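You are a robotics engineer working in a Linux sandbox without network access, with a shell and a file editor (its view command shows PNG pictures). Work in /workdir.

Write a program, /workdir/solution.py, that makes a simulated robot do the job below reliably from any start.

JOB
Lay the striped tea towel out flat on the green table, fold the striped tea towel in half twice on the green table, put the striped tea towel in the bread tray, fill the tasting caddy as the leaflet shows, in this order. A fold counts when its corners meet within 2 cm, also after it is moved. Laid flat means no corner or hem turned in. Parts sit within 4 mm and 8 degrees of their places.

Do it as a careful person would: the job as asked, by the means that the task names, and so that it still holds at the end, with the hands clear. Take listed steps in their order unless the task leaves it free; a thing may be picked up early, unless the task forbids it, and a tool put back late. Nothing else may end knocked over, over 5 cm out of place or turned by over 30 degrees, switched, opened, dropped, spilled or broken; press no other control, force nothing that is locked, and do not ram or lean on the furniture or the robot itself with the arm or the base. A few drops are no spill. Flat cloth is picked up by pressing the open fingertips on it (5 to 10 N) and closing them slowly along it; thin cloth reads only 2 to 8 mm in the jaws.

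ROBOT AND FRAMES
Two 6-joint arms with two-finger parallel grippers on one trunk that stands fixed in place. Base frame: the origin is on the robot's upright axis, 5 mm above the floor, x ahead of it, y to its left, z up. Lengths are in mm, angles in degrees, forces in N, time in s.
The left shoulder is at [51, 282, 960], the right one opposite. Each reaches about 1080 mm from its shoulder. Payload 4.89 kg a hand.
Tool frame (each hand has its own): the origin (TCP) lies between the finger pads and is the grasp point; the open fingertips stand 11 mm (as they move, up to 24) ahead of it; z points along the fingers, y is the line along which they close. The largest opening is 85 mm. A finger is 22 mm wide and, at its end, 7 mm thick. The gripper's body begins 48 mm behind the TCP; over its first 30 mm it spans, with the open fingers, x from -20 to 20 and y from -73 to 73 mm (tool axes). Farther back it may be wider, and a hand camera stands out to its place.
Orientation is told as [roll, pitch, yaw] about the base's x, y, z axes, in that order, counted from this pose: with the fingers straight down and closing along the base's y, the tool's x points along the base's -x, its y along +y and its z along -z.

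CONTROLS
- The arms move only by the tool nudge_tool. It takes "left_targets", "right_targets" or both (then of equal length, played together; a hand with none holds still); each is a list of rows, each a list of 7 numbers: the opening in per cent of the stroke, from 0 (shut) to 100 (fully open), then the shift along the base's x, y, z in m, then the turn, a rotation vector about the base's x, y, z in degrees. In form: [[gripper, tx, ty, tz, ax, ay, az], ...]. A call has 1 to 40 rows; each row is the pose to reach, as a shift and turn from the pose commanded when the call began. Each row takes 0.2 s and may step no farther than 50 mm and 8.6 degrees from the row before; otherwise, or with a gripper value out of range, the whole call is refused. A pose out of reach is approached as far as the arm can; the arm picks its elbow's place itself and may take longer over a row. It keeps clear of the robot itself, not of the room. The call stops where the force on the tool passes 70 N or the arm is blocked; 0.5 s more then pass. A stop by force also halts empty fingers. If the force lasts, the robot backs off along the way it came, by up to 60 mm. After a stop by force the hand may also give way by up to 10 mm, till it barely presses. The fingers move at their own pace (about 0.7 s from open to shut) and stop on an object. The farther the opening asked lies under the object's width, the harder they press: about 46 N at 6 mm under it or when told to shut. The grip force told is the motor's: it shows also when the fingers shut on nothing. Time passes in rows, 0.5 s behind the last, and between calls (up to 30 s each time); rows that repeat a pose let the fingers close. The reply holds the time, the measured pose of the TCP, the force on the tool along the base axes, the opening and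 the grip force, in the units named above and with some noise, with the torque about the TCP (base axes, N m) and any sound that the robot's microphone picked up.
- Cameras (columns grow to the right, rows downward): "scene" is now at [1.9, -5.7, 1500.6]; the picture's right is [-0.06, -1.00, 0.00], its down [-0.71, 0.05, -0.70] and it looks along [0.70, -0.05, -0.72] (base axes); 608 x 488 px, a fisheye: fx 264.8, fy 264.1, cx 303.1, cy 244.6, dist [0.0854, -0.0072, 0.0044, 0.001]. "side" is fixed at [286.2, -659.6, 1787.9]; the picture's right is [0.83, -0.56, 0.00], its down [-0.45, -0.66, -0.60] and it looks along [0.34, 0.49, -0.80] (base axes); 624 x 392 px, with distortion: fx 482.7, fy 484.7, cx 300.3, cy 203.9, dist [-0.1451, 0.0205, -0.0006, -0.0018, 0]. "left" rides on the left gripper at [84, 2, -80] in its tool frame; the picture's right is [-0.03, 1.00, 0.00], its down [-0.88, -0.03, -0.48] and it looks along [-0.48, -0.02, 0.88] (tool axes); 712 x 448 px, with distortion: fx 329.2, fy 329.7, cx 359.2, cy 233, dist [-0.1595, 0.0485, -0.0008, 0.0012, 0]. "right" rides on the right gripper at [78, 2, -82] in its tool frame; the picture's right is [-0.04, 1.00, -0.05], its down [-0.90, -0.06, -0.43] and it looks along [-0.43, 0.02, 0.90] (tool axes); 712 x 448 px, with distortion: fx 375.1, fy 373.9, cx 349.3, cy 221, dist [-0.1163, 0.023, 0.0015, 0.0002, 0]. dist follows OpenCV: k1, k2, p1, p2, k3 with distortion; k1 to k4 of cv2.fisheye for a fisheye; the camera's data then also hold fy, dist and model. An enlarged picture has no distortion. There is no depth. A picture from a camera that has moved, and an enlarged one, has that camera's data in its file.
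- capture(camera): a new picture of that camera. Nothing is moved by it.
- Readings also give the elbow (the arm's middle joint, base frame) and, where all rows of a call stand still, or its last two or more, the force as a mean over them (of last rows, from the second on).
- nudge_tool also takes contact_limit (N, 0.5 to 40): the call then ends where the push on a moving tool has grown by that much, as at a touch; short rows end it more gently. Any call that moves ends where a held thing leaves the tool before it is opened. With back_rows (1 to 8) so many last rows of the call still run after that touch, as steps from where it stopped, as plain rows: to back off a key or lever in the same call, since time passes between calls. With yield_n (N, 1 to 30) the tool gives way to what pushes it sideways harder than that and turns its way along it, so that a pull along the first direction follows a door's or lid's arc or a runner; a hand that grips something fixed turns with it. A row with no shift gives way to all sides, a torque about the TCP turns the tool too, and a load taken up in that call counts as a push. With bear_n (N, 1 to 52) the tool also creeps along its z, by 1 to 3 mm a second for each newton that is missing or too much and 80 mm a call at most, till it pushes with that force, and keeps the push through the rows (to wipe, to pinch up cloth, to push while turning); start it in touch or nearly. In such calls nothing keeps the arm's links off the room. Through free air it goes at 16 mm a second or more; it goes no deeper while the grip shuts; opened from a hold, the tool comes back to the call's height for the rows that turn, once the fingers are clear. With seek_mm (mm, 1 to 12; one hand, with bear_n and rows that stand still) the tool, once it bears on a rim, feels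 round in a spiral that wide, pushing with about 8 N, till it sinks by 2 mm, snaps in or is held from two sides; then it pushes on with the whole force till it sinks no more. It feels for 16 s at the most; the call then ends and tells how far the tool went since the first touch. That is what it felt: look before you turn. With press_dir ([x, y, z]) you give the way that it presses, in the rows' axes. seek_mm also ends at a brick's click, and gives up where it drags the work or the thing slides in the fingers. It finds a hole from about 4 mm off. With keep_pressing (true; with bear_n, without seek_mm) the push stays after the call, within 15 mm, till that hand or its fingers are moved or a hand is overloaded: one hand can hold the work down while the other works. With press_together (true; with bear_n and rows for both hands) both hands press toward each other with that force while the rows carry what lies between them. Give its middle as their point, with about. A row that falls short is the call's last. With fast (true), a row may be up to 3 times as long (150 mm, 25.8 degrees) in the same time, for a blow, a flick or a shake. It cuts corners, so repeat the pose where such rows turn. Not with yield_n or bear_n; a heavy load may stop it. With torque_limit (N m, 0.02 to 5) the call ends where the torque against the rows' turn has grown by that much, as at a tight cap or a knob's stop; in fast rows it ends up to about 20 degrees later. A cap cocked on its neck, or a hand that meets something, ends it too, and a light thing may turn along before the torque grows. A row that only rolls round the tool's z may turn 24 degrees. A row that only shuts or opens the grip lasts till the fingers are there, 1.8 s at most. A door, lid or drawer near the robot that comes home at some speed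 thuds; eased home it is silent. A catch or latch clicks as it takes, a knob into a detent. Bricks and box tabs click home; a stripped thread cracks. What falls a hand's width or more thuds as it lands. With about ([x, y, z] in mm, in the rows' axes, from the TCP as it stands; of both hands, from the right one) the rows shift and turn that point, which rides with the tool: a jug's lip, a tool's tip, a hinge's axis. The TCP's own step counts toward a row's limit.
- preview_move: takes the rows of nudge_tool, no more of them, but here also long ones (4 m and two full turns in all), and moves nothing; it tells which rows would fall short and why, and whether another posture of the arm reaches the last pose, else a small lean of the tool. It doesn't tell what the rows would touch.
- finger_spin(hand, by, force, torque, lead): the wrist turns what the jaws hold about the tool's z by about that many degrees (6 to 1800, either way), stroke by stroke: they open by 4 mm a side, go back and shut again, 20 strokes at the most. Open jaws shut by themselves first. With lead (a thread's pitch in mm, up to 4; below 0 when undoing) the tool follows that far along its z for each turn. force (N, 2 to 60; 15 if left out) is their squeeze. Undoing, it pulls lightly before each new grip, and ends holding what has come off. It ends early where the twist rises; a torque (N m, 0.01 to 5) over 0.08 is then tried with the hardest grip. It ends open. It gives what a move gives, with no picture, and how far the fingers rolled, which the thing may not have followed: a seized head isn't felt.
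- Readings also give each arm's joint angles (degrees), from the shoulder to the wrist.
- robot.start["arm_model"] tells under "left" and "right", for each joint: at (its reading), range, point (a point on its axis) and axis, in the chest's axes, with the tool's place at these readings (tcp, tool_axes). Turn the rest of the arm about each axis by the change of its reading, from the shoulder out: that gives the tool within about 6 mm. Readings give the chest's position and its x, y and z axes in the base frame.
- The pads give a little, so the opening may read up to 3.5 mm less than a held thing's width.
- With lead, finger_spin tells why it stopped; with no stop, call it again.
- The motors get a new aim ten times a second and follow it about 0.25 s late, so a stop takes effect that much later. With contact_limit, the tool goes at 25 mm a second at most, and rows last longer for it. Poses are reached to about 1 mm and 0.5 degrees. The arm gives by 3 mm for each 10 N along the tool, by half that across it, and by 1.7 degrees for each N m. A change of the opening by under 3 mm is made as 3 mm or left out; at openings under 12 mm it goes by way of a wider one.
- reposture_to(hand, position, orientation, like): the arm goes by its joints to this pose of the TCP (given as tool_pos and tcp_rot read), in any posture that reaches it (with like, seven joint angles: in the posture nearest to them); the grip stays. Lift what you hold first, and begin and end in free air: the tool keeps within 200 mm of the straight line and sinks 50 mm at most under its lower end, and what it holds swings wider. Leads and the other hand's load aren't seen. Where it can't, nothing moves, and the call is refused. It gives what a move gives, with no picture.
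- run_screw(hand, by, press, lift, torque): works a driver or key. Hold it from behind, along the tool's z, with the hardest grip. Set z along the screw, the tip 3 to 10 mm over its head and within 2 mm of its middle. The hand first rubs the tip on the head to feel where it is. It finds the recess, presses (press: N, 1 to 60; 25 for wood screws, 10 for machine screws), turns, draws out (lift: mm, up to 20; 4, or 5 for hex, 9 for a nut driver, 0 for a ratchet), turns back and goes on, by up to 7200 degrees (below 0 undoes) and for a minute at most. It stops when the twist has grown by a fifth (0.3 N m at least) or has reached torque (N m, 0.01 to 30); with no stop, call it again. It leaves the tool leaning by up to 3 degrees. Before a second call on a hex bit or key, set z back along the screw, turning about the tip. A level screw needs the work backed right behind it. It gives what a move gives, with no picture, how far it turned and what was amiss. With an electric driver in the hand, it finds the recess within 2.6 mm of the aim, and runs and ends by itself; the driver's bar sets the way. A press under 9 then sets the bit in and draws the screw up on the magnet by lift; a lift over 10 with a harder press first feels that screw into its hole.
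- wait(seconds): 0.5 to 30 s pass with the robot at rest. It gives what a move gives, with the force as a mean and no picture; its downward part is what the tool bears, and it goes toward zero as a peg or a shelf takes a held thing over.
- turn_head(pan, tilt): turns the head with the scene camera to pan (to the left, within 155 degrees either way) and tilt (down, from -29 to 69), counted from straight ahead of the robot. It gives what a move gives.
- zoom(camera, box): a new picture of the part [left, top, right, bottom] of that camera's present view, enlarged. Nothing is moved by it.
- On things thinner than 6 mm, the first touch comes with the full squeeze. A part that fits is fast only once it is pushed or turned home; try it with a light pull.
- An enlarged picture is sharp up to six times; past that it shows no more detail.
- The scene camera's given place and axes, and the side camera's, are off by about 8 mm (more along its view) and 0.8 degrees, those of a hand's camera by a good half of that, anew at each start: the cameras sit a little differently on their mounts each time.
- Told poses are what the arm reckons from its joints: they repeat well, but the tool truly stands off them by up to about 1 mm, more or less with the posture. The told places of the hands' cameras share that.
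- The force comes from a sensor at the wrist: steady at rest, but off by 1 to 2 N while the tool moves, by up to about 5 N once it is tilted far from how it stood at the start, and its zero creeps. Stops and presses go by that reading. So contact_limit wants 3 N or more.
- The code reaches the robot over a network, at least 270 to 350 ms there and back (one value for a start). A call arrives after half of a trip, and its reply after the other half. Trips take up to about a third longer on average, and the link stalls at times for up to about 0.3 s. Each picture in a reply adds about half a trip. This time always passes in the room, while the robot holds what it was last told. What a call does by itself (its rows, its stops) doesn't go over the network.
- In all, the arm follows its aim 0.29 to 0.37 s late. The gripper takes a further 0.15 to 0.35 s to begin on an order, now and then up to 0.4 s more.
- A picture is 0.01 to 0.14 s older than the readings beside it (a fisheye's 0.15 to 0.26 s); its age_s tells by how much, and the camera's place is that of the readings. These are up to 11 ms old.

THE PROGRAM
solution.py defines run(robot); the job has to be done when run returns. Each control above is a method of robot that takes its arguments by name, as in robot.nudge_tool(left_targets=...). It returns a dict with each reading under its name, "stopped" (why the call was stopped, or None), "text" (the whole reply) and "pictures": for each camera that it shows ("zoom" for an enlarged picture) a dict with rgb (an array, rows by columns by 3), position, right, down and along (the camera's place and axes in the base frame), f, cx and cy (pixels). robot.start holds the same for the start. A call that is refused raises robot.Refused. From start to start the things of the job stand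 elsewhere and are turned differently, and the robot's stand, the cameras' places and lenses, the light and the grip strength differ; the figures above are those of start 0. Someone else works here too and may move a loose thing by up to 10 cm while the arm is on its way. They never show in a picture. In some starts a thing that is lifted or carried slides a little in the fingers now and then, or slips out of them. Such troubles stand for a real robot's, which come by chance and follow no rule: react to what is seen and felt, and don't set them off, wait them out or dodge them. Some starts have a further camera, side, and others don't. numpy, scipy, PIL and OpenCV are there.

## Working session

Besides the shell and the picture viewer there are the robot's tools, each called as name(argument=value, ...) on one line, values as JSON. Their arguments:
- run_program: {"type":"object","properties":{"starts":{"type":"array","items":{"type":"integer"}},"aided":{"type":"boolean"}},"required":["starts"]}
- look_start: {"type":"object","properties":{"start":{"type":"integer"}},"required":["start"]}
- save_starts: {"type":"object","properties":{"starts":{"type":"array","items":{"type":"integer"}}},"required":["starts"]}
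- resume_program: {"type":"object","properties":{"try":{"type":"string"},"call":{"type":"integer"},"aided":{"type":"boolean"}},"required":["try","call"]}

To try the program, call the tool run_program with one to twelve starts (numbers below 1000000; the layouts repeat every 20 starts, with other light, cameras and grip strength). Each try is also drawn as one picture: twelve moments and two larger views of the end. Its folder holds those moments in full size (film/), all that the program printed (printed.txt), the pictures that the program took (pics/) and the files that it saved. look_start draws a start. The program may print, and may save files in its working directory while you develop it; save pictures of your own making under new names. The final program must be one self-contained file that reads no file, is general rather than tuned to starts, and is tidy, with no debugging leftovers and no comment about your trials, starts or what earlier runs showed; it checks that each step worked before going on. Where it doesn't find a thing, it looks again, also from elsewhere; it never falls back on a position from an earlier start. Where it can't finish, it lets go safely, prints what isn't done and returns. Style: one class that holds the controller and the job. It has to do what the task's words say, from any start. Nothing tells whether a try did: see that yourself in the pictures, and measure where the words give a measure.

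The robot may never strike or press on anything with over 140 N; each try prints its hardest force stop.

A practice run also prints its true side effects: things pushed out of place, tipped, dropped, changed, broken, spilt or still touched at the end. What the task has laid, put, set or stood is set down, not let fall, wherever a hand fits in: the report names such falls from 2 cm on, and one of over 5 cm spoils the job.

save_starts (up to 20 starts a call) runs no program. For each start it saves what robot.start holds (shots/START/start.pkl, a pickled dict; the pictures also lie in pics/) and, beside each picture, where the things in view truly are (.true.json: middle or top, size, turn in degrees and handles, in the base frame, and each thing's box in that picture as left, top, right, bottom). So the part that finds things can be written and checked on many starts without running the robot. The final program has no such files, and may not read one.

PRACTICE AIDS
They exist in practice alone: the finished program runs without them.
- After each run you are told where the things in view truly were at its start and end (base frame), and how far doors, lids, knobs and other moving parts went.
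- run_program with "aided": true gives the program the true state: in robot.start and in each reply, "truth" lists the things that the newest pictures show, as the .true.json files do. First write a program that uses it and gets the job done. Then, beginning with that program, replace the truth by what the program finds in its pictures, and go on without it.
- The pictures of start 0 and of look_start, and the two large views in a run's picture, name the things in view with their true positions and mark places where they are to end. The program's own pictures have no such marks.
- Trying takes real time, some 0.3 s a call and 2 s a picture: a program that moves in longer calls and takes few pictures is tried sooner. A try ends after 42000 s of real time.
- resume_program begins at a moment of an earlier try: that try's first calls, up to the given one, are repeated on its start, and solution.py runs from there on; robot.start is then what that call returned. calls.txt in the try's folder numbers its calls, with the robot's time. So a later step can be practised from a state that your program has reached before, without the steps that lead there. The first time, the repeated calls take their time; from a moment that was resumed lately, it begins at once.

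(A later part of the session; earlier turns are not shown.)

```bash
cd /workdir && cat src/n_survey.py && cat runs/087_start157/printed.txt | tail -20
```

```text
    # ------------------------------------------------------------ the table

    def tinted(self, view):
        """Add the table's shade, as this picture renders it, to a view."""
        image, seen = sample(view, at(self.cells[::3, ::3], self.floor))
        seen &= self.top[::3, ::3] & (image.max(axis=-1) > 45)
        return {**view, "table": table_shade(image[seen] if seen.sum() > 20 else view["rgb"])}

    def find_table(self, view):
        """The green top as a mask over the map's cells, and its near edge, from a view of all of it."""
        image, seen = sample(view, at(self.cells, self.floor))
        image = cv2.GaussianBlur(image, (0, 0), 1.5)
        shade = shades(image)
        seen = shrink(seen, 4) & (shade[..., 2] < np.median(shade[seen][:, 2]) + 0.05)
        tint = shade - table_shade(image[seen])
        pieces = blobs(shrink(seen & (np.hypot(tint[..., 1], tint[..., 2]) < 0.065) & (tint[..., 0] > -0.35), 3), 9000)
        if not pieces:
            return False
        box = cv2.boxPoints(cv2.minAreaRect(np.vstack([outline(grow(piece, 3)) for piece in pieces])))
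        self.top = cv2.fillConvexPoly(np.zeros(seen.shape, np.uint8), box.astype(np.int32), 1) > 0
        corners = self.cells[0, 0] + CELL * box
        right, left = sorted(sorted(corners, key=lambda p: p[0])[:2], key=lambda p: p[1])
        self.edge, self.ahead, self.breadth = (left + right) / 2, bearing(left - right) - 90, dist(left, right)
        return self.breadth > 500

    def spot(self, depth, left):
        """The point that lies so far behind the table's near edge and to the left of its middle."""
        return placed([depth, left], self.edge, self.ahead)

    def on_table(self, points):
        """The inverse of spot."""
        return placed(np.asarray(points)[..., :2] - self.edge, 0.0, -self.ahead)

    def cell_of(self, points):
        """Index of the map's cells at some points."""
        index = np.rint((np.asarray(points)[..., :2] - self.cells[0, 0]) / CELL).astype(int)
        index = np.clip(index, 0, np.array(self.top.shape[::-1]) - 1)
        return index[..., 1], index[..., 0]

    def vantage(self, hand, target, yaw, height, back=0.0, off=12.0):
        """A waypoint whose camera, at a height, sees a target so many degrees off the vertical."""
        while True:
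            axes = attitude(yaw, -back, yaw)
            camera = at(target - height * np.tan(np.radians(off)) * heading(yaw), self.floor + height)
            position = camera - axes @ self.arm[hand]["camera"] + 12 * UP
            if self.slack(hand, position, axes) > 8:
                return position, axes, 85.0
            if abs(wrap(yaw - self.outward(hand, target))) < 50 and back > -20:
                back, off = back - 3, off + 2
            else:
                target = target - 10 * heading(self.outward(hand, target))

    def survey(self):
        """Find the table, calibrate the hands' cameras over it and map what stands on it."""
        self.travel({hand: self.rest(hand) for hand in HANDS})
        for pan, tilt in ((0, 42), (8, 36), (-8, 48)):
            self.robot.turn_head(pan=pan, tilt=tilt)
            if self.find_table(self.look("scene", at([(520, 700), (520, -640), (1300, 0)], self.floor))):
                break
        else:
            raise Trouble("the green table was not found")
        side = self.breadth / 2
        tour = [((200, 150, 0, 400, 5), (200, 150 - side, 0, 400, 5)),
                ((270, 60, -90, 380, 5), (270, 100 - side, 90, 360, 0)),
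                ((300, 180, -45, 300, -10), (130, 160 - side, 20, 300, 0)),
                ((280, side - 190, 70, 400, 5), (280, 170 - side, -80, 360, 0)),
                ((370, 170, 0, 340, 8), (390, 160 - side, 0, 320, 8)),
                ((270, side - 180, -90, 400, 8), (270, 260 - side, 80, 360, 5))]
        shots, stances = [], []
        for stop in tour:
            self.travel({hand: self.vantage(hand, self.spot(depth, left), self.ahead + yaw, height, back)
                         for hand, (depth, left, yaw, height, back) in zip(HANDS, stop)}, settle=2)
            shots += [(hand, self.robot.capture(camera=hand)["pictures"][hand]) for hand in HANDS]
            stances += [self.stance()] * 2
        mounts, marks = calibrate(shots, self.floor)
        if len(marks) < 50:
            raise Trouble("the cameras show too little to be calibrated")
        self.mount.update(mounts)
        self.floor = np.percentile(marks[:, 2], 4) - 0.5
        self.map_table([self.tinted(self.unmasked(*shot, stance)) for shot, stance in zip(shots, stances)])

    def bare_cells(self, views, points, height=0.0, margin=0.0):
        """Where any of the views sees the bare table, and where any of them sees at all; glaring white is not table."""
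        bare, covered = np.zeros((2, *points.shape[:2]), bool)
        for view in views:
            image, seen = sample(view, at(points, self.floor + height), cv2.GaussianBlur(view["rgb"], (0, 0), 0.7))
            bare |= seen & is_table(shades(image) - view["table"] + margin) & (image[..., 0] < 246)
            covered |= seen
        return bare, covered

    def map_table(self, views):
        """Fix the table's edges, the leaflet, the tray, the caddy and the parts from calibrated views."""
        over = [view for view in views if self.on_table(view["origin"])[0] > 70]
        bare = blobs(grow(shrink(self.bare_cells(over, self.cells, margin=0.025)[0] & grow(self.top, 32), 3), 3))[0]
        depth, left = self.on_table(self.cells[bare]).T
        strips = np.arange(left.min() + 30, left.max() - 30, 20)
        front = [self.spot(depth[abs(left - s) < 10].min(), s) for s in strips]
        dx, dy, *point = cv2.fitLine(np.float32(front), cv2.DIST_L1, 0, 0.01, 0.001)[:, 0].astype(float)
        self.edge, self.ahead = np.array(point), wrap(bearing([dx, dy]) - 90, 180)
        self.touch_edge(bare)
        depth, left = self.on_table(self.cells[bare]).T
        far, (right_end, left_end) = np.percentile(depth, 99.8), np.percentile(left, [0.2, 99.8])
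        self.edge, self.breadth = self.spot(0, (left_end + right_end) / 2), left_end - right_end
        depth, left = np.moveaxis(self.on_table(self.cells), -1, 0)
        self.top = (depth > 0) & (depth < far) & (abs(left) < self.breadth / 2)
        self.leaflet = self.map_leaflet(self.bare_cells(views, self.cells, margin=0.035)[0], depth > far - 60)
        self.neighbours = (abs(left) > self.breadth / 2) * np.where(depth > 190, 170.0, 33.0 * (depth > 0))
        self.verge = (abs(left + self.breadth / 2 + 50) < 75) & (depth > 0) & (depth < 460 + left + self.breadth / 2)
        self.touch_table(bare)
        if not self.note_things(views):
            self.see_things()

    def caddies(self, views, low, high):
        """Where some views show the caddy, leaving out its pictures on the leaflet."""
        return [fit for view in views for fit in find_caddies(view, self.floor, low, high)
                if self.top[self.cell_of(fit[:2])] and not self.leaflet[self.cell_of(fit[:2])]]

    def note_things(self, views):
        """Note where the views show the caddy, the tray and the parts; tell whether all of them are known."""
        low, high = self.cells[self.top].min(axis=0) - 60, self.cells[self.top].max(axis=0) + 60
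        caddies = self.caddies(views, low, high)
        trays = [t for t in (find_tray(view, self.floor, low, high) for view in views) if t is not None]
        if not caddies or not trays:
            return False
        if self.caddy is None:
            self.scale = float(np.median([caddy[3] for caddy in caddies]))
        self.caddy = min(caddies, key=lambda c: sum(dist(c[:2], other[:2]) for other in caddies))
        self.tray = min(trays, key=lambda t: sum(dist(t[0], other[0]) for other in trays))
        self.note_parts(views, low, high)
        return len(self.parts) == len(SOCKETS)

    def see_things(self):
        """Look at both ends of the table, from as many sides as it takes to find all the things again."""
        views, side = [], self.breadth / 2
        for depth, yaw, height in ((260, 85, 400), (230, 0, 400), (370, 60, 360), (130, 30, 360), (280, -80, 360)):
            self.travel({hand: self.vantage(hand, self.spot(depth, SIDE[hand] * (side - 150)),
                                            self.ahead - SIDE[hand] * yaw, height, 8, 10) for hand in HANDS}, settle=2)
            views += [self.look(hand) for hand in HANDS]
            if len(views) > 2 and self.note_things(views):
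                break
        if self.caddy is None:
            raise Trouble("the caddy or the tray was not found")
        self.note_fallen(views)

    def things_moved(self, views):
        """Whether the views show bare table where the tray, the caddy or a part is thought to stand."""
        bare = self.bare_cells(views, self.cells)[0]
        return (any(bare[shrink(ground, 3)].mean() > 0.04 for ground in (self.covers(*self.tray), self.under_caddy()))
                or any(self.is_gone(part, views) for part in self.parts))

    def is_gone(self, part, views):
        """Whether the views show the table where a part's foot and its top should be."""
        return all(self.bare_cells(views, part["place"] + radius * self.scale * ring(24)[None], height)[0].mean() > 0.8
                   for radius, height in ((9, 0.0), (15.5, PART_HEIGHT[part["kind"]] * self.scale)))

    def map_leaflet(self, bare, rear):
        """The height of the leaflet, which leans back from its foot at the rear of the table."""
        core = shrink(~grow(shrink(bare, 2), 2) | ~self.top, 16) & self.top
        core = ndimage.binary_propagation(shrink(core, 4) & rear, mask=core)
        if core.sum() < 800:
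            return np.zeros(bare.shape)
        depth, left = self.on_table(self.cells[grow(core, 16) & self.top]).T
        foot = np.float32([(s, depth[abs(left - s) < 5].min()) for s in np.sort(left)[::len(left) // 32][4:-4]])
        dx, dy, x, y = cv2.fitLine(foot, cv2.DIST_L1, 0, 0.01, 0.001)[:, 0]
        depth, left = np.moveaxis(self.on_table(self.cells), -1, 0)
        behind = depth - y - (left - x) * dy / dx
        return np.clip(12 + 2.2 * behind, 0, 320) * (behind > 0) * grow(core, 24)

    def touch_edge(self, bare):
        """Feel where the table's near edge runs, with shut fingers at a bare place on either side."""
        room = ndimage.distance_transform_edt(bare | (self.on_table(self.cells)[..., 0] < 15))
        axes, ahead, felt = attitude(self.ahead), heading(self.ahead), []
        for hand in HANDS:
            place = max((self.spot(0, SIDE[hand] * left) for left in range(150, 350, 20)),
                        key=lambda place: min(room[self.cell_of(place)], 100 / CELL))
            before, against = (self.fingertips(place + way * ahead, -12, axes, 0.0) for way in (-34, 26))
            self.travel({hand: before}, settle=1)
            touched = not self.move({hand: [against]}, speed=8, contact_limit=4)
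            felt.append(self.pose(hand)[0][:2] + 11 * ahead if touched else place)
            self.debug("edge", touched, self.on_table(felt[-1]), self.force(hand))
            self.move({hand: [before]})
            self.retire(hand)
        self.edge, self.ahead = np.mean(felt, axis=0), bearing(felt[0] - felt[1]) - 90

    def touch_table(self, bare):
        """Feel the table's height with shut fingers, at a bare place."""
        room = ndimage.distance_transform_edt(bare & self.top)
        room[np.linalg.norm(self.cells - self.arm["left"]["base"][:2], axis=-1) > 860] = 0
        place = self.cells[np.unravel_index(room.argmax(), room.shape)]
        self.travel({"left": self.fingertips(place, 12, attitude(), 0.0), "right": self.rest("right")}, settle=2)
        idle = self.force("left")[2]
        if not self.move({"left": [self.fingertips(place, -10, attitude(), 0.0)]}, speed=8, contact_limit=4):
            self.floor = self.pose("left")[0][2] - tip_reach(0) + 0.05 * (self.force("left")[2] - idle)
        self.travel({"left": self.rest("left")})

    def sightings(self, views, low, high):
        """The parts that some views show standing in the caddy, on the table or just beside it, the clearest first."""
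        groups, feet = [], SOCKET_FLOOR * self.scale * self.under_caddy()
        ground = (self.top | self.verge & grow(self.top, 70 / CELL)) & (self.leaflet == 0)
        for view in views:
            for kind, place, clarity in find_parts(view, self.floor, low, high, self.scale):
                if ground[self.cell_of(place)]:
                    sight = view["origin"] - at(place, self.floor + PART_HEIGHT[kind] * self.scale)
                    place = place + feet[self.cell_of(place)] * sight[:2] / sight[2]
                    group = next((g for g in groups if g[0][0] == kind and dist(g[0][1], place) < 8), None)
                    if group is None:
                        groups.append([(kind, place, clarity)])
                    else:
                        group.append((kind, place, clarity))
        parts = []
        for group in sorted(groups, key=lambda g: -sum(clarity ** 6 for _, _, clarity in g)):
            place = np.median([place for _, place, _ in group], axis=0)
            if max(clarity for _, _, clarity in group) > 0.8 and all(dist(place, p["place"]) > 33 for p in parts):
                parts.append({"kind": group[0][0], "place": place, "foot": feet[self.cell_of(place)], "fallen": False})
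        return parts

    def note_parts(self, views, low, high):
        """Bring the list of parts up to date with what the views show."""
        kept = [part for part in self.parts if not self.is_gone(part, views)]
        parts = [part for part in kept if part["fallen"]]
        for part in self.sightings(views, low, high) + kept:
            if all(dist(part["place"], other["place"]) > 30 for other in parts):
                parts.append(part)
        self.parts = [part for kind, count in PART_COUNT.items() for part in [p for p in parts if p["kind"] == kind][:count]]

    def covers(self, middle, angle, length, width):
        """The map's cells under a rectangle."""
        return np.all(abs(placed(self.cells - middle, 0.0, -angle)) < [length / 2, width / 2], axis=-1)

    def relief(self, parts, tray=True):
        """Heights of what stands on the table and on the neighbouring tables."""
        beside = abs(self.on_table(self.cells)[..., 1]) - self.breadth / 2
        heights = np.maximum(self.leaflet, (beside > 15) * self.neighbours)
        if tray:
            heights[self.covers(*self.tray)] = TRAY_HEIGHT + 4
            heights[shrink(self.covers(*self.tray), 13 / CELL)] = TRAY_FLOOR
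        heights[self.under_caddy()] = 25
        for part in parts:
            heights[np.linalg.norm(self.cells - part["place"], axis=-1) < 18.5 * self.scale] = 54 + part["foot"]
        return heights

    def carve(self, view):
        """The neighbouring tables count as full, but for the space through which a view shows the bare verge."""
        bare = part_masks(view, "pot")[..., 1:3].sum(axis=-1)
        for level in LEVELS[:5]:
            shows, seen = sample(view, at(self.cells, self.floor + level), bare)
            clear = shrink(seen & (shows > 0.6), 1 + level / 30) & self.verge
            self.neighbours[clear] = np.minimum(self.neighbours[clear], level)

    def room_map(self, heights):
        """For each of the LEVELS, the distance from each cell to anything that reaches above that level."""
        return np.array([CELL * cv2.distanceTransform((heights <= level).astype(np.uint8), cv2.DIST_L2, 5)
                         .clip(0, 400) for level in LEVELS])

    def clearance(self, room, balls):
        """The least sideways distance from some balls to what stands around them."""
        bottom = balls[:, 2] - 0.75 * balls[:, 3] - self.floor
        level = np.clip(np.searchsorted(LEVELS, bottom) - 1, 0, len(LEVELS) - 1)
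        return float((room[(level, *self.cell_of(balls))] - balls[:, 3]).min())

    def under_caddy(self):
        return self.covers(self.caddy[:2], self.caddy[2], 177 * self.scale, 130 * self.scale)
Stopped, since not all the parts sit in the caddy. Not done: fill the tasting caddy.
```

```bash
cd /workdir && sed -n 150,314p src/s_fold.py; cat keys.py keys2.py rp.py sheet.py
```

```text
        near, fits = np.linalg.norm(self.cells - middle, axis=-1) < 120, []
        for spin in range(-30, 31, 2):
            shape = np.all(2 * abs(placed(grid((-200, -200), (201, 201), CELL), 0.0, -angle - spin)) < sides, axis=-1)
            match = near * cv2.filter2D(signs, -1, 2.0 * shape - grow(shape, 5) - shrink(shape, 5))
            fits.append((match.max(), spin, self.cells[np.unravel_index(match.argmax(), match.shape)]))
        clarity, spin, place = max(fits)
        self.debug("rim", clarity, spin, place - middle)
        moved = clarity > 1200 and max(dist(place, middle), 2 * abs(spin)) > 10
        if moved:
            self.tray = (place, angle + spin, *sides)
        return moved

    def put_in_tray(self, towel):
        """Let the folded towel hang beyond the tray and draw it in over the far rim; tell whether it lies inside."""
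        nears, fars = self.take_end(self.quarter_turn(towel, 90), {"left": PACKET_GRIP}, OVERHANG + 4)
        self.debug("taken")
        holds, length, way = {"left": self.hold("left")}, (fars - nears)[:, 0].mean(), heading(self.ahead)
        hang, aside, spin = length - OVERHANG, (0.5 - PACKET_GRIP) * dist(*nears), 0.0
        for _ in range(3):
            start = self.hold("left")[:2]
            self.carry_line(holds, (start + 60 * way, 100, spin, EDGE_LEAN * way),
                            (start + 100 * way, hang + 60, spin, 25 * way), speed=80, settle=1)
            for _ in range(3):
                middle, angle, room, _ = self.tray
                spin = wrap(angle - self.ahead, 180)
                way = heading(self.ahead + spin)
                rim = middle + (room / 2 - 5) * way + aside * across(way)
                end = min(room - 50, (room + length) / 2 - 19)
                self.carry_line(holds, (rim + 45 * way, hang + 60, spin, 25 * way), speed=100, settle=2)
                self.travel({"right": self.vantage("right", middle, self.ahead + 90, 400, -15, 46)}, settle=1)
                if not self.follow_tray(self.look("right")):
                    break
            inward = [(rim - inside * way, height, spin, EDGE_LEAN * way)
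                      for inside, height in ((0.25 * hang, 0.8 * hang), (0.7 * hang, 85), (end - 15, 55), (end, 22))]
            kept = (self.has_cloth("left")
                    and self.carry_line(holds, (rim + 45 * way, hang + 4, spin, 25 * way), speed=100, settle=1)
                    and self.carry_line(holds, *inward, speed=70, settle=1))
            if not kept or not self.follow_tray(self.look("right")):
                break
        self.let_go(["left"], 18.0)
        return self.lies_in_tray(length)

    def cloth_by_tray(self):
        """Look down on the tray; tell the map's cells under the largest piece of cloth in or around it."""
        middle = self.tray[0]
        self.swing("left", self.vantage("left", middle, self.outward("left", middle), 400, 12, 12), settle=1)
        view = self.look("left")
        self.follow_tray(view)
        image, seen = sample(view, at(self.cells, self.floor + TRAY_FLOOR + NAP))
        tint = shades(image) - view["table"]
        near = self.top & ~grow(self.leaflet > 0, 8) & (np.linalg.norm(self.cells - middle, axis=-1) < 330)
        white = seen & near & ~is_wood(tint) & ~is_table(tint)
        return next(iter(blobs(shrink(grow(shrink(white, 2), 7), 5), 300)), np.zeros_like(white))

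    def lies_in_tray(self, length):
        """Whether an oblong of cloth of this length shows inside the tray's rim."""
        cloth = self.cloth_by_tray()
        if not cloth.any():
            return False
        seen = CELL * max(cv2.minAreaRect(outline(cloth))[1])
        inside = shrink(self.covers(*self.tray), 2)[cloth].mean()
        self.debug("tray", seen - length, inside)
        return abs(seen - length) < 30 and CELL ** 2 * cloth.sum() > 0.5 * length ** 2 and inside > 0.97

    def fetch_back(self):
        """Pinch up the towel if it lies in or around the tray, and lay it on the bed."""
        for attempt in range(3):
            depth = ndimage.distance_transform_edt(self.cloth_by_tray())
            places = self.cells[depth > 3][np.argsort(-depth[depth > 3])]
            plans = (self.plan_pinch([(place, self.ahead + 60 * attempt)], ["left"]) for place in places[::40][:15])
            holds = next(filter(None, plans), None)
            if not holds:
                return
            self.hover(holds)
            if self.pinch(holds, PINCH + 10):
                self.facing["left"] = holds["left"][3] - self.ahead
                self.lead({"left": [raised(holds["left"], 350)]}, speed=120)
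                self.put_down()
                return
            self.let_go(holds)

    # ------------------------------------------------------------ the caddy

    def see_caddy(self):
        """Look down on the caddy, note where it and the parts stand, and tell the view."""
        for yaw, height in ((0, 310), (40, 340), (-40, 360), (70, 380)):
            middle = self.caddy[:2]
            self.swing("right", self.vantage("right", middle, self.outward("right", middle) + yaw, height, 10), settle=2)
            view = self.look("right")
            fit, clarity = fit_caddy(view, self.floor, self.caddy)
            self.debug("caddy", fit - self.caddy, clarity)
            if clarity < CADDY_CLARITY or dist(fit[:2], middle) > 3:
                fit = next(iter(self.caddies([view], middle - 230, middle + 230)), None)
            if fit is not None:
                self.caddy = fit
                self.note_parts([view], middle - 260, middle + 260)
                for part in self.parts:
                    if part["foot"]:
                        self.centre(part, view)
                return view
        raise Trouble("the caddy was not found")

    def fill_caddy(self):
        """Stand the pots in the row away from the labels, then each jar by the label of its colour."""
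        view = self.see_caddy()
        (*_, facing, _), kinds = read_labels(view, self.floor, self.caddy)
        searches = 0
        for _ in range(18):
            sockets = placed(SOCKETS * self.caddy[3], self.caddy[:2], facing + wrap(self.caddy[2] - facing, 180))
            loose, empty = self.parts, []
            for kind, socket in zip(kinds, sockets):
                others = [p for p in loose if p["kind"] != kind or p["fallen"] or dist(p["place"], socket) > 3.5]
                if len(others) == len(loose):
                    empty.append((kind, socket))
                loose = others
            self.debug("fill", kinds, [min(dist(p["place"], s) for s in sockets) for p in self.parts])
            if not empty:
                return
            kind, socket = empty[0]
            part = min((p for p in loose if p["kind"] == kind), key=lambda p: dist(p["place"], socket), default=None)
            searches = searches + 1 if part is None else 0
            if searches > 3:
                raise Trouble(f"a {kind} part was not found")
            if self.stand_up() or part is None or not self.carry_part(part, socket, SOCKET_FLOOR * self.scale):
                self.see_things()
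            self.see_caddy()
        raise Trouble("not all the parts sit in the caddy")

    # ------------------------------------------------------------ the job

    def stow_towel(self):
        """Lay the towel flat, fold it twice and put it in the tray, beginning again where a step fails."""
        for attempt, tolerance in enumerate((12, 12, 13, 14, 15, 17)):
            if self.done == 2:
                self.fetch_back()
            self.done = 0
            towel = self.lay_flat(folded=attempt > 0)
            self.done = 1
            towel = self.fold_twice(towel, tolerance)
            if towel:
                self.done = 2
                if self.put_in_tray(towel):
                    self.done = 3
                    return
        raise Trouble("the towel does not come to lie as it should")

    def withdraw(self):
        """Set down what is held and take both hands clear."""
        self.put_down()
        for hand in HANDS:
            if self.holds_part(hand):
                self.lower_part(hand)
        self.travel({hand: self.rest(hand) for hand in HANDS})

    def work(self):
        """Do the whole job, or say what is left of it."""
        try:
            self.survey()
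            self.make_room()
            self.stow_towel()
            self.fill_caddy()
        except Exception as trouble:
            print(f"Stopped, since {trouble}. Not done: {'; '.join(STEPS[self.done:])}.")
        finally:
            self.withdraw()
import sys,os,glob,cv2,numpy as np
# keys.py NNN k0 k1 -> v/a.png : flat (L,R), fold 1, fold 2, tray, caddy
def keys(d):
    fs=sorted((int(os.path.basename(f).split('_')[0]),os.path.basename(f).split('_')[1][:-4],f) for f in glob.glob(d+'/pics/*.png'))
    have={(n,c):f for n,c,f in fs}
    singles=[n for n,c,f in fs if c=='left' and (n+1,'right') not in have]
    pairs=[n for n,c,f in fs if c=='left' and (n+1,'right') in have]
    tray,aloft,hover=singles[-1],singles[-2],singles[-3]
    flat=max(p for p in pairs if p<hover); f1=min(p for p in pairs if p>hover); f2=min(p for p in pairs if p>aloft)
    last=max(n for n,c,f in fs if c=='right')
    return [have[k] for k in ((flat,'left'),(flat+1,'right'),(f1,'left'),(f2,'left'),(tray,'left'),(last,'right'))]
if __name__=='__main__':
    ds=sorted(glob.glob(f'runs/{sys.argv[1]}_start*'),key=lambda d:int(d.split('start')[1]))[int(sys.argv[2]):int(sys.argv[3])]
    rows=[]
    for d in ds:
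        row=[]
        for f,(x0,x1) in zip(keys(d),((120,590),(90,620),(170,520),(220,500),(200,520),(190,520))):
            im=cv2.imread(f)[20:350,x0:x1].copy()
            cv2.putText(im,d.split('start')[1]+':'+os.path.basename(f)[:-4],(4,20),0,0.7,(0,255,255),2)
            row.append(im)
        rows.append(np.hstack(row))
    im=np.vstack(rows)
    cv2.imwrite('v/a.png',cv2.resize(im,None,fx=0.8,fy=0.8,interpolation=cv2.INTER_AREA))
import sys,os,cv2,numpy as np
from keys import keys
rows=[]
for r in sys.argv[1:]:
    d='runs/'+r
    row=[]
    for f,(x0,x1) in zip(keys(d),((120,590),(90,620),(170,520),(220,500),(200,520),(190,520))):
        im=cv2.imread(f)[20:350,x0:x1].copy()
        cv2.putText(im,d.split('start')[1]+':'+os.path.basename(f)[:-4],(4,20),0,0.7,(0,255,255),2)
        row.append(im)
    rows.append(np.hstack(row))
im=np.vstack(rows)
cv2.imwrite('v/a.png',cv2.resize(im,None,fx=0.8,fy=0.8,interpolation=cv2.INTER_AREA))
"""offline replay of a run's survey from its pictures"""
from dj import *
class Replay:
    class Refused(Exception): pass
    truth=None; n=0
    def __init__(s,run):
        s.no=int(run.split('start')[1]); s.run=run
        f=f'/workdir/shots/{s.no}/start.pkl'
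        s.start=pickle.load(open(f,'rb'))
        s.files=pics('/workdir/runs/'+run); s.k=0; s.t0=time.time()
        T=[t for f in glob.glob(f'/workdir/shots/{s.no}/pics/*.true.json') for t in json.load(open(f))['things']]
        s.things=T; s.table=([t for t in T if t['name']=='green table']+[{'top':[0,0,t['top'][2]-5]} for t in T if t['name']=='bread tray' and 'top' in t])[0]
    def log(s,*a): pass
    def turn_head(s,**k): return {}
    def seek(s,n): s.k=[int(os.path.basename(f).split('_')[0]) for f in s.files].index(n)
    def capture(s,camera):
        f=s.files[s.k]; s.k+=1; assert camera in f,(camera,f); return {'pictures':{camera:pic(f)}}
    def zoom(s,**k): return s.capture('zoom')
    def nudge_tool(s,**kw):
        j=s.j; out={'stopped':None,'text':''}
        for h in HANDS:
            if h+'_targets' in kw:
                r=np.array(kw[h+'_targets'][-1]); out[h+'_tool_pos']=j.aim[h][0]+r[1:4]*1000
                out[h+'_tcp_rot']=Rotation.from_matrix(turn(r[4:])@j.aim[h][1]@FINGERS_DOWN).as_euler('xyz',degrees=True); out[h+'_finger_gap']=r[0]*.85
        return out
class P(TeaTable):
    def touch_edge(s,bare):
        t=s.robot.table
        if 'yaw' in t: s.ahead=wrap(t['yaw']+90,180); s.edge=np.array(t['top'][:2])-300*heading(s.ahead)
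    def touch_table(s,bare): s.seen_floor=s.floor; s.floor=s.robot.table['top'][2]
    def view(s,n):
        s.robot.seek(n); f=s.robot.files[s.robot.k]; h='left' if 'left' in os.path.basename(f) else 'right'; p=pic(f)
        st=s.robot.start; c=st['pictures'][h]; R0=Rotation.from_euler('xyz',st[h+'_tcp_rot'],degrees=True).as_matrix()@FINGERS_DOWN
        A=lambda c:np.array([c['right'],c['down'],c['along']]).T
        R=A(p)@A(c).T@R0; pos=np.array(p['position'])-R@R0.T@(np.array(c['position'])-st[h+'_tool_pos'])
        stance={h:(pos,R,85.),OTHER[h]:s.rest(OTHER[h])}
        return s.tinted(s.unmasked(h,p,stance))
def replay(run,cls=P):
    r=Replay(run); j=cls(r); r.j=j; return j
def surveyed(run,fresh=False):
    j=replay(run); f=f'/workdir/runs/{run}/survey.pkl'
    if fresh or not os.path.exists(f):
        keep={}
        j.map_table=lambda v:(keep.update(views=v,pre={k:x for k,x in j.__dict__.items() if k!='robot' and not callable(x)}))
        j.survey(); del j.map_table; pickle.dump(keep,open(f,'wb'))
    d=pickle.load(open(f,'rb')); j.__dict__.update(d['pre']); return j,d['views']
import sys,os,glob,cv2,numpy as np
# sheet.py RUN lo hi [cam] -> v/a.png
run,lo,hi=sys.argv[1],int(sys.argv[2]),int(sys.argv[3])
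cam=sys.argv[4] if len(sys.argv)>4 else ''
fs=[(int(os.path.basename(f).split('_')[0]),f) for f in glob.glob(f'runs/{run}/pics/*{cam}.png')]
fs=sorted(x for x in fs if lo<=x[0]<=hi)
if len(sys.argv)<=4:
    nums={n for n,_ in fs}
    fs=[x for x in fs if not ('right' in x[1] and x[0]-1 in nums)]
W,H=356,224
cols=5 if len(fs)>12 else 3
if cols==3: W,H=534,336
ims=[]
for n,f in fs:
    im=cv2.resize(cv2.imread(f),(W,H),interpolation=cv2.INTER_AREA)
    cv2.putText(im,os.path.basename(f)[:-4],(4,16),0,0.55,(0,255,255),2)
    ims.append(im)
while len(ims)%cols: ims.append(np.zeros((H,W,3),np.uint8))
cv2.imwrite('v/a.png',np.vstack([np.hstack(ims[i:i+cols]) for i in range(0,len(ims),cols)]))
print(len(fs))
```

View /workdir/runs/087_start157/film.png

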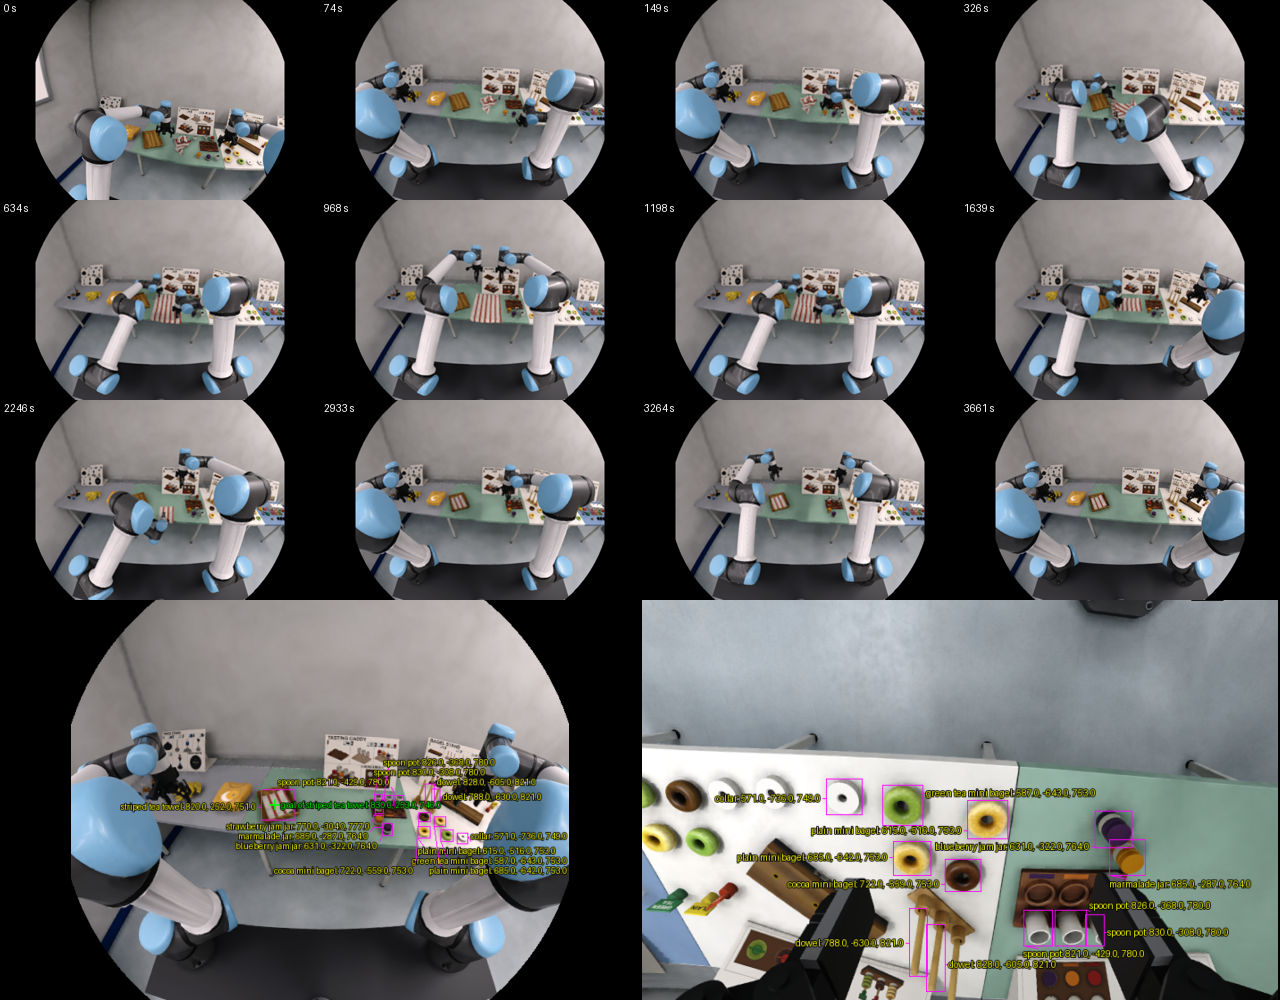

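```bash
cd /workdir && tail -90 runs/087_start157/calls.txt | cut -c1-220; ls runs/087_start157/pics | sort -n | tail -4; python3 sheet.py 087_start157 405 440 right
```

```text
1259 3416.9 s capture
1260 3417.4 s capture
1261 3423.9 s nudge_tool
1262 3426.6 s nudge_tool
1263 3426.9 s capture
1264 3432.3 s nudge_tool
1265 3432.5 s capture
1266 3435.5 s nudge_tool
1267 3435.8 s capture
1268 3440.6 s nudge_tool
1269 3440.9 s capture
1270 3456.2 s nudge_tool
1271 3456.6 s capture
1272 3459.5 s nudge_tool
1273 3459.8 s capture
1274 3463.2 s nudge_tool
1275 3463.6 s capture
1276 3469.0 s nudge_tool
1277 3469.3 s capture
1278 3475.5 s nudge_tool
1279 3475.8 s capture
1280 3476.2 s capture
1281 3481.1 s nudge_tool
1282 3481.4 s capture
1283 3481.9 s capture
1284 3486.9 s nudge_tool
1285 3487.2 s capture
1286 3487.6 s capture
1287 3491.9 s nudge_tool
1288 3492.2 s capture
1289 3492.7 s capture
1290 3499.8 s nudge_tool
1291 3500.1 s capture
1292 3500.5 s capture
1293 3507.1 s nudge_tool
1294 3509.8 s nudge_tool
1295 3510.0 s capture
1296 3515.4 s nudge_tool
1297 3515.7 s capture
1298 3518.7 s nudge_tool
1299 3519.0 s capture
1300 3523.8 s nudge_tool
1301 3524.1 s capture
1302 3539.8 s nudge_tool
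1303 3540.1 s capture
1304 3544.7 s nudge_tool
1305 3545.0 s capture
1306 3549.7 s nudge_tool
1307 3550.0 s capture
1308 3556.4 s nudge_tool
1309 3556.7 s capture
1310 3559.6 s nudge_tool
1311 3559.9 s capture
1312 3563.3 s nudge_tool
1313 3563.7 s capture
1314 3569.1 s nudge_tool
1315 3569.4 s capture
1316 3575.6 s nudge_tool
1317 3575.9 s capture
1318 3576.4 s capture
1319 3581.2 s nudge_tool
1320 3581.5 s capture
1321 3581.9 s capture
1322 3587.0 s nudge_tool
1323 3587.3 s capture
1324 3587.8 s capture
1325 3592.1 s nudge_tool
1326 3592.4 s capture
1327 3592.8 s capture
1328 3600.0 s nudge_tool
1329 3600.3 s capture
1330 3600.7 s capture
1331 3607.3 s nudge_tool
1332 3610.0 s nudge_tool
1333 3610.3 s capture
1334 3615.7 s nudge_tool
1335 3616.0 s capture
1336 3619.0 s nudge_tool
1337 3619.2 s capture
1338 3624.0 s nudge_tool
1339 3624.3 s capture
1340 3639.7 s nudge_tool
1341 3640.0 s capture
1342 3644.7 s nudge_tool
1343 3645.0 s capture
1344 3649.6 s nudge_tool
1345 3649.9 s capture
1346 3656.3 s nudge_tool
1347 3656.6 s capture
1348 3660.5 s nudge_tool
1421_right.json
1421_right.png
1423_right.json
1423_right.png
4
```

View /workdir/v/a.png

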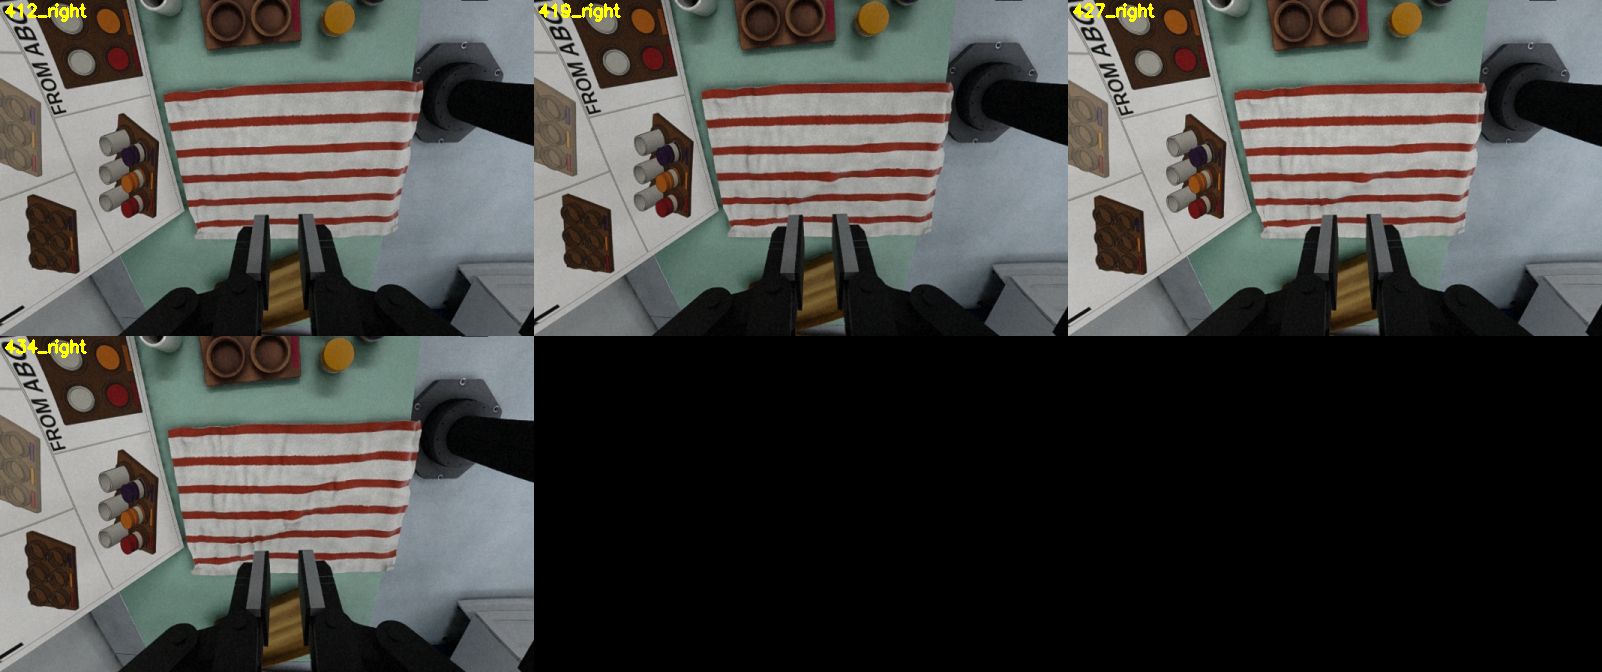

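save_starts(starts=[157,146,150,151,152,153,154,155,156,158,159,160])

```text
shots/157: start.pkl, pics/000_scene.true.json, pics/000_right.true.json, pics/000_left.true.json, pics/000_side.true.json
shots/146: start.pkl, pics/000_scene.true.json, pics/000_right.true.json, pics/000_left.true.json, pics/000_side.true.json
shots/150: start.pkl, pics/000_scene.true.json, pics/000_right.true.json, pics/000_left.true.json, pics/000_side.true.json
shots/151: start.pkl, pics/000_scene.true.json, pics/000_right.true.json, pics/000_left.true.json, pics/000_side.true.json
shots/152: start.pkl, pics/000_scene.true.json, pics/000_right.true.json, pics/000_left.true.json, pics/000_side.true.json
shots/153: start.pkl, pics/000_scene.true.json, pics/000_right.true.json, pics/000_left.true.json, pics/000_side.true.json
shots/154: start.pkl, pics/000_scene.true.json, pics/000_right.true.json, pics/000_left.true.json, pics/000_side.true.json
shots/155: start.pkl, pics/000_scene.true.json, pics/000_right.true.json, pics/000_left.true.json, pics/000_side.true.json
shots/156: start.pkl, pics/000_scene.true.json, pics/000_right.true.json, pics/000_left.true.json, pics/000_side.true.json
shots/158: start.pkl, pics/000_scene.true.json, pics/000_right.true.json, pics/000_left.true.json, pics/000_side.true.json
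shots/159: start.pkl, pics/000_scene.true.json, pics/000_right.true.json, pics/000_left.true.json, pics/000_side.true.json
shots/160: start.pkl, pics/000_scene.true.json, pics/000_right.true.json, pics/000_left.true.json, pics/000_side.true.json
```

```bash
cd /workdir; ls runs/087_start157/pics | wc -l; ls runs/087_start157/pics | grep png | sort -n | tail -260 | tr '\n' ' '; python3 sheet.py 087_start157 1340 1423 right
```

```text
880
951_left.png 952_right.png 954_left.png 955_right.png 957_left.png 958_right.png 961_right.png 963_right.png 965_right.png 967_right.png 969_right.png 971_right.png 973_right.png 976_right.png 978_right.png 980_right.png 982_right.png 984_left.png 985_right.png 987_left.png 988_right.png 990_left.png 991_right.png 993_left.png 994_right.png 996_left.png 997_right.png 1000_right.png 1002_right.png 1004_right.png 1006_right.png 1008_right.png 1010_right.png 1012_right.png 1014_right.png 1016_right.png 1018_right.png 1020_right.png 1022_left.png 1023_right.png 1025_left.png 1026_right.png 1028_left.png 1029_right.png 1032_left.png 1033_right.png 1035_left.png 1036_right.png 1039_right.png 1041_right.png 1043_right.png 1045_right.png 1047_right.png 1049_right.png 1051_right.png 1053_right.png 1055_right.png 1057_right.png 1059_right.png 1061_left.png 1062_right.png 1064_left.png 1065_right.png 1067_left.png 1068_right.png 1070_left.png 1071_right.png 1073_left.png 1074_right.png 1077_right.png 1079_right.png 1081_right.png 1083_right.png 1086_right.png 1088_left.png 1089_right.png 1091_left.png 1092_right.png 1094_left.png 1095_right.png 1097_left.png 1098_right.png 1100_left.png 1101_right.png 1104_right.png 1106_right.png 1108_right.png 1110_right.png 1112_right.png 1114_right.png 1116_right.png 1118_right.png 1120_left.png 1121_right.png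 1123_left.png 1124_right.png 1126_left.png 1127_right.png 1129_left.png 1130_right.png 1132_left.png 1133_right.png 1136_right.png 1138_right.png 1140_right.png 1142_right.png 1145_right.png 1147_right.png 1149_right.png 1151_right.png 1153_right.png 1155_right.png 1157_right.png 1159_left.png 1160_right.png 1162_left.png 1163_right.png 1165_left.png 1166_right.png 1168_left.png 1169_right.png 1171_left.png 1172_right.png 1175_right.png 1177_right.png 1179_right.png 1181_right.png 1183_right.png 1185_right.png 1187_right.png 1189_right.png 1191_right.png 1193_right.png 1195_right.png 1197_left.png 1198_right.png 1200_left.png 1201_right.png 1203_left.png 1204_right.png 1206_left.png 1207_right.png 1210_left.png 1211_right.png 1214_right.png 1216_right.png 1218_right.png 1220_right.png 1222_right.png 1224_right.png 1226_right.png 1228_right.png 1230_right.png 1232_right.png 1234_right.png 1236_left.png 1237_right.png 1239_left.png 1240_right.png 1242_left.png 1243_right.png 1245_left.png 1246_right.png 1248_left.png 1249_right.png 1252_right.png 1254_right.png 1256_right.png 1258_right.png 1260_right.png 1262_left.png 1263_right.png 1265_left.png 1266_right.png 1268_left.png 1269_right.png 1271_left.png 1272_right.png 1275_left.png 1276_right.png 1279_right.png 1281_right.png 1283_right.png 1285_right.png 1287_right.png 1289_right.png 1291_right.png 1293_right.png 1295_left.png 1296_right.png 1298_left.png 1299_right.png 1301_left.png 1302_right.png 1304_left.png 1305_right.png 1307_left.png 1308_right.png 1311_right.png 1313_right.png 1315_right.png 1317_right.png 1319_right.png 1321_left.png 1322_right.png 1324_left.png 1325_right.png 1327_left.png 1328_right.png 1330_left.png 1331_right.png 1333_left.png 1334_right.png 1337_right.png 1339_right.png 1342_right.png 1344_right.png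 1346_right.png 1348_right.png 1350_right.png 1352_right.png 1354_left.png 1355_right.png 1357_left.png 1358_right.png 1360_left.png 1361_right.png 1363_left.png 1364_right.png 1366_left.png 1367_right.png 1370_right.png 1372_right.png 1374_right.png 1376_right.png 1378_right.png 1380_right.png 1382_right.png 1384_right.png 1386_right.png 1388_right.png 1390_right.png 1392_left.png 1393_right.png 1395_left.png 1396_right.png 1398_left.png 1399_right.png 1401_left.png 1402_right.png 1404_left.png 1405_right.png 1408_right.png 1410_right.png 1413_right.png 1415_right.png 1417_right.png 1419_right.png 1421_right.png 1423_right.png 35
```

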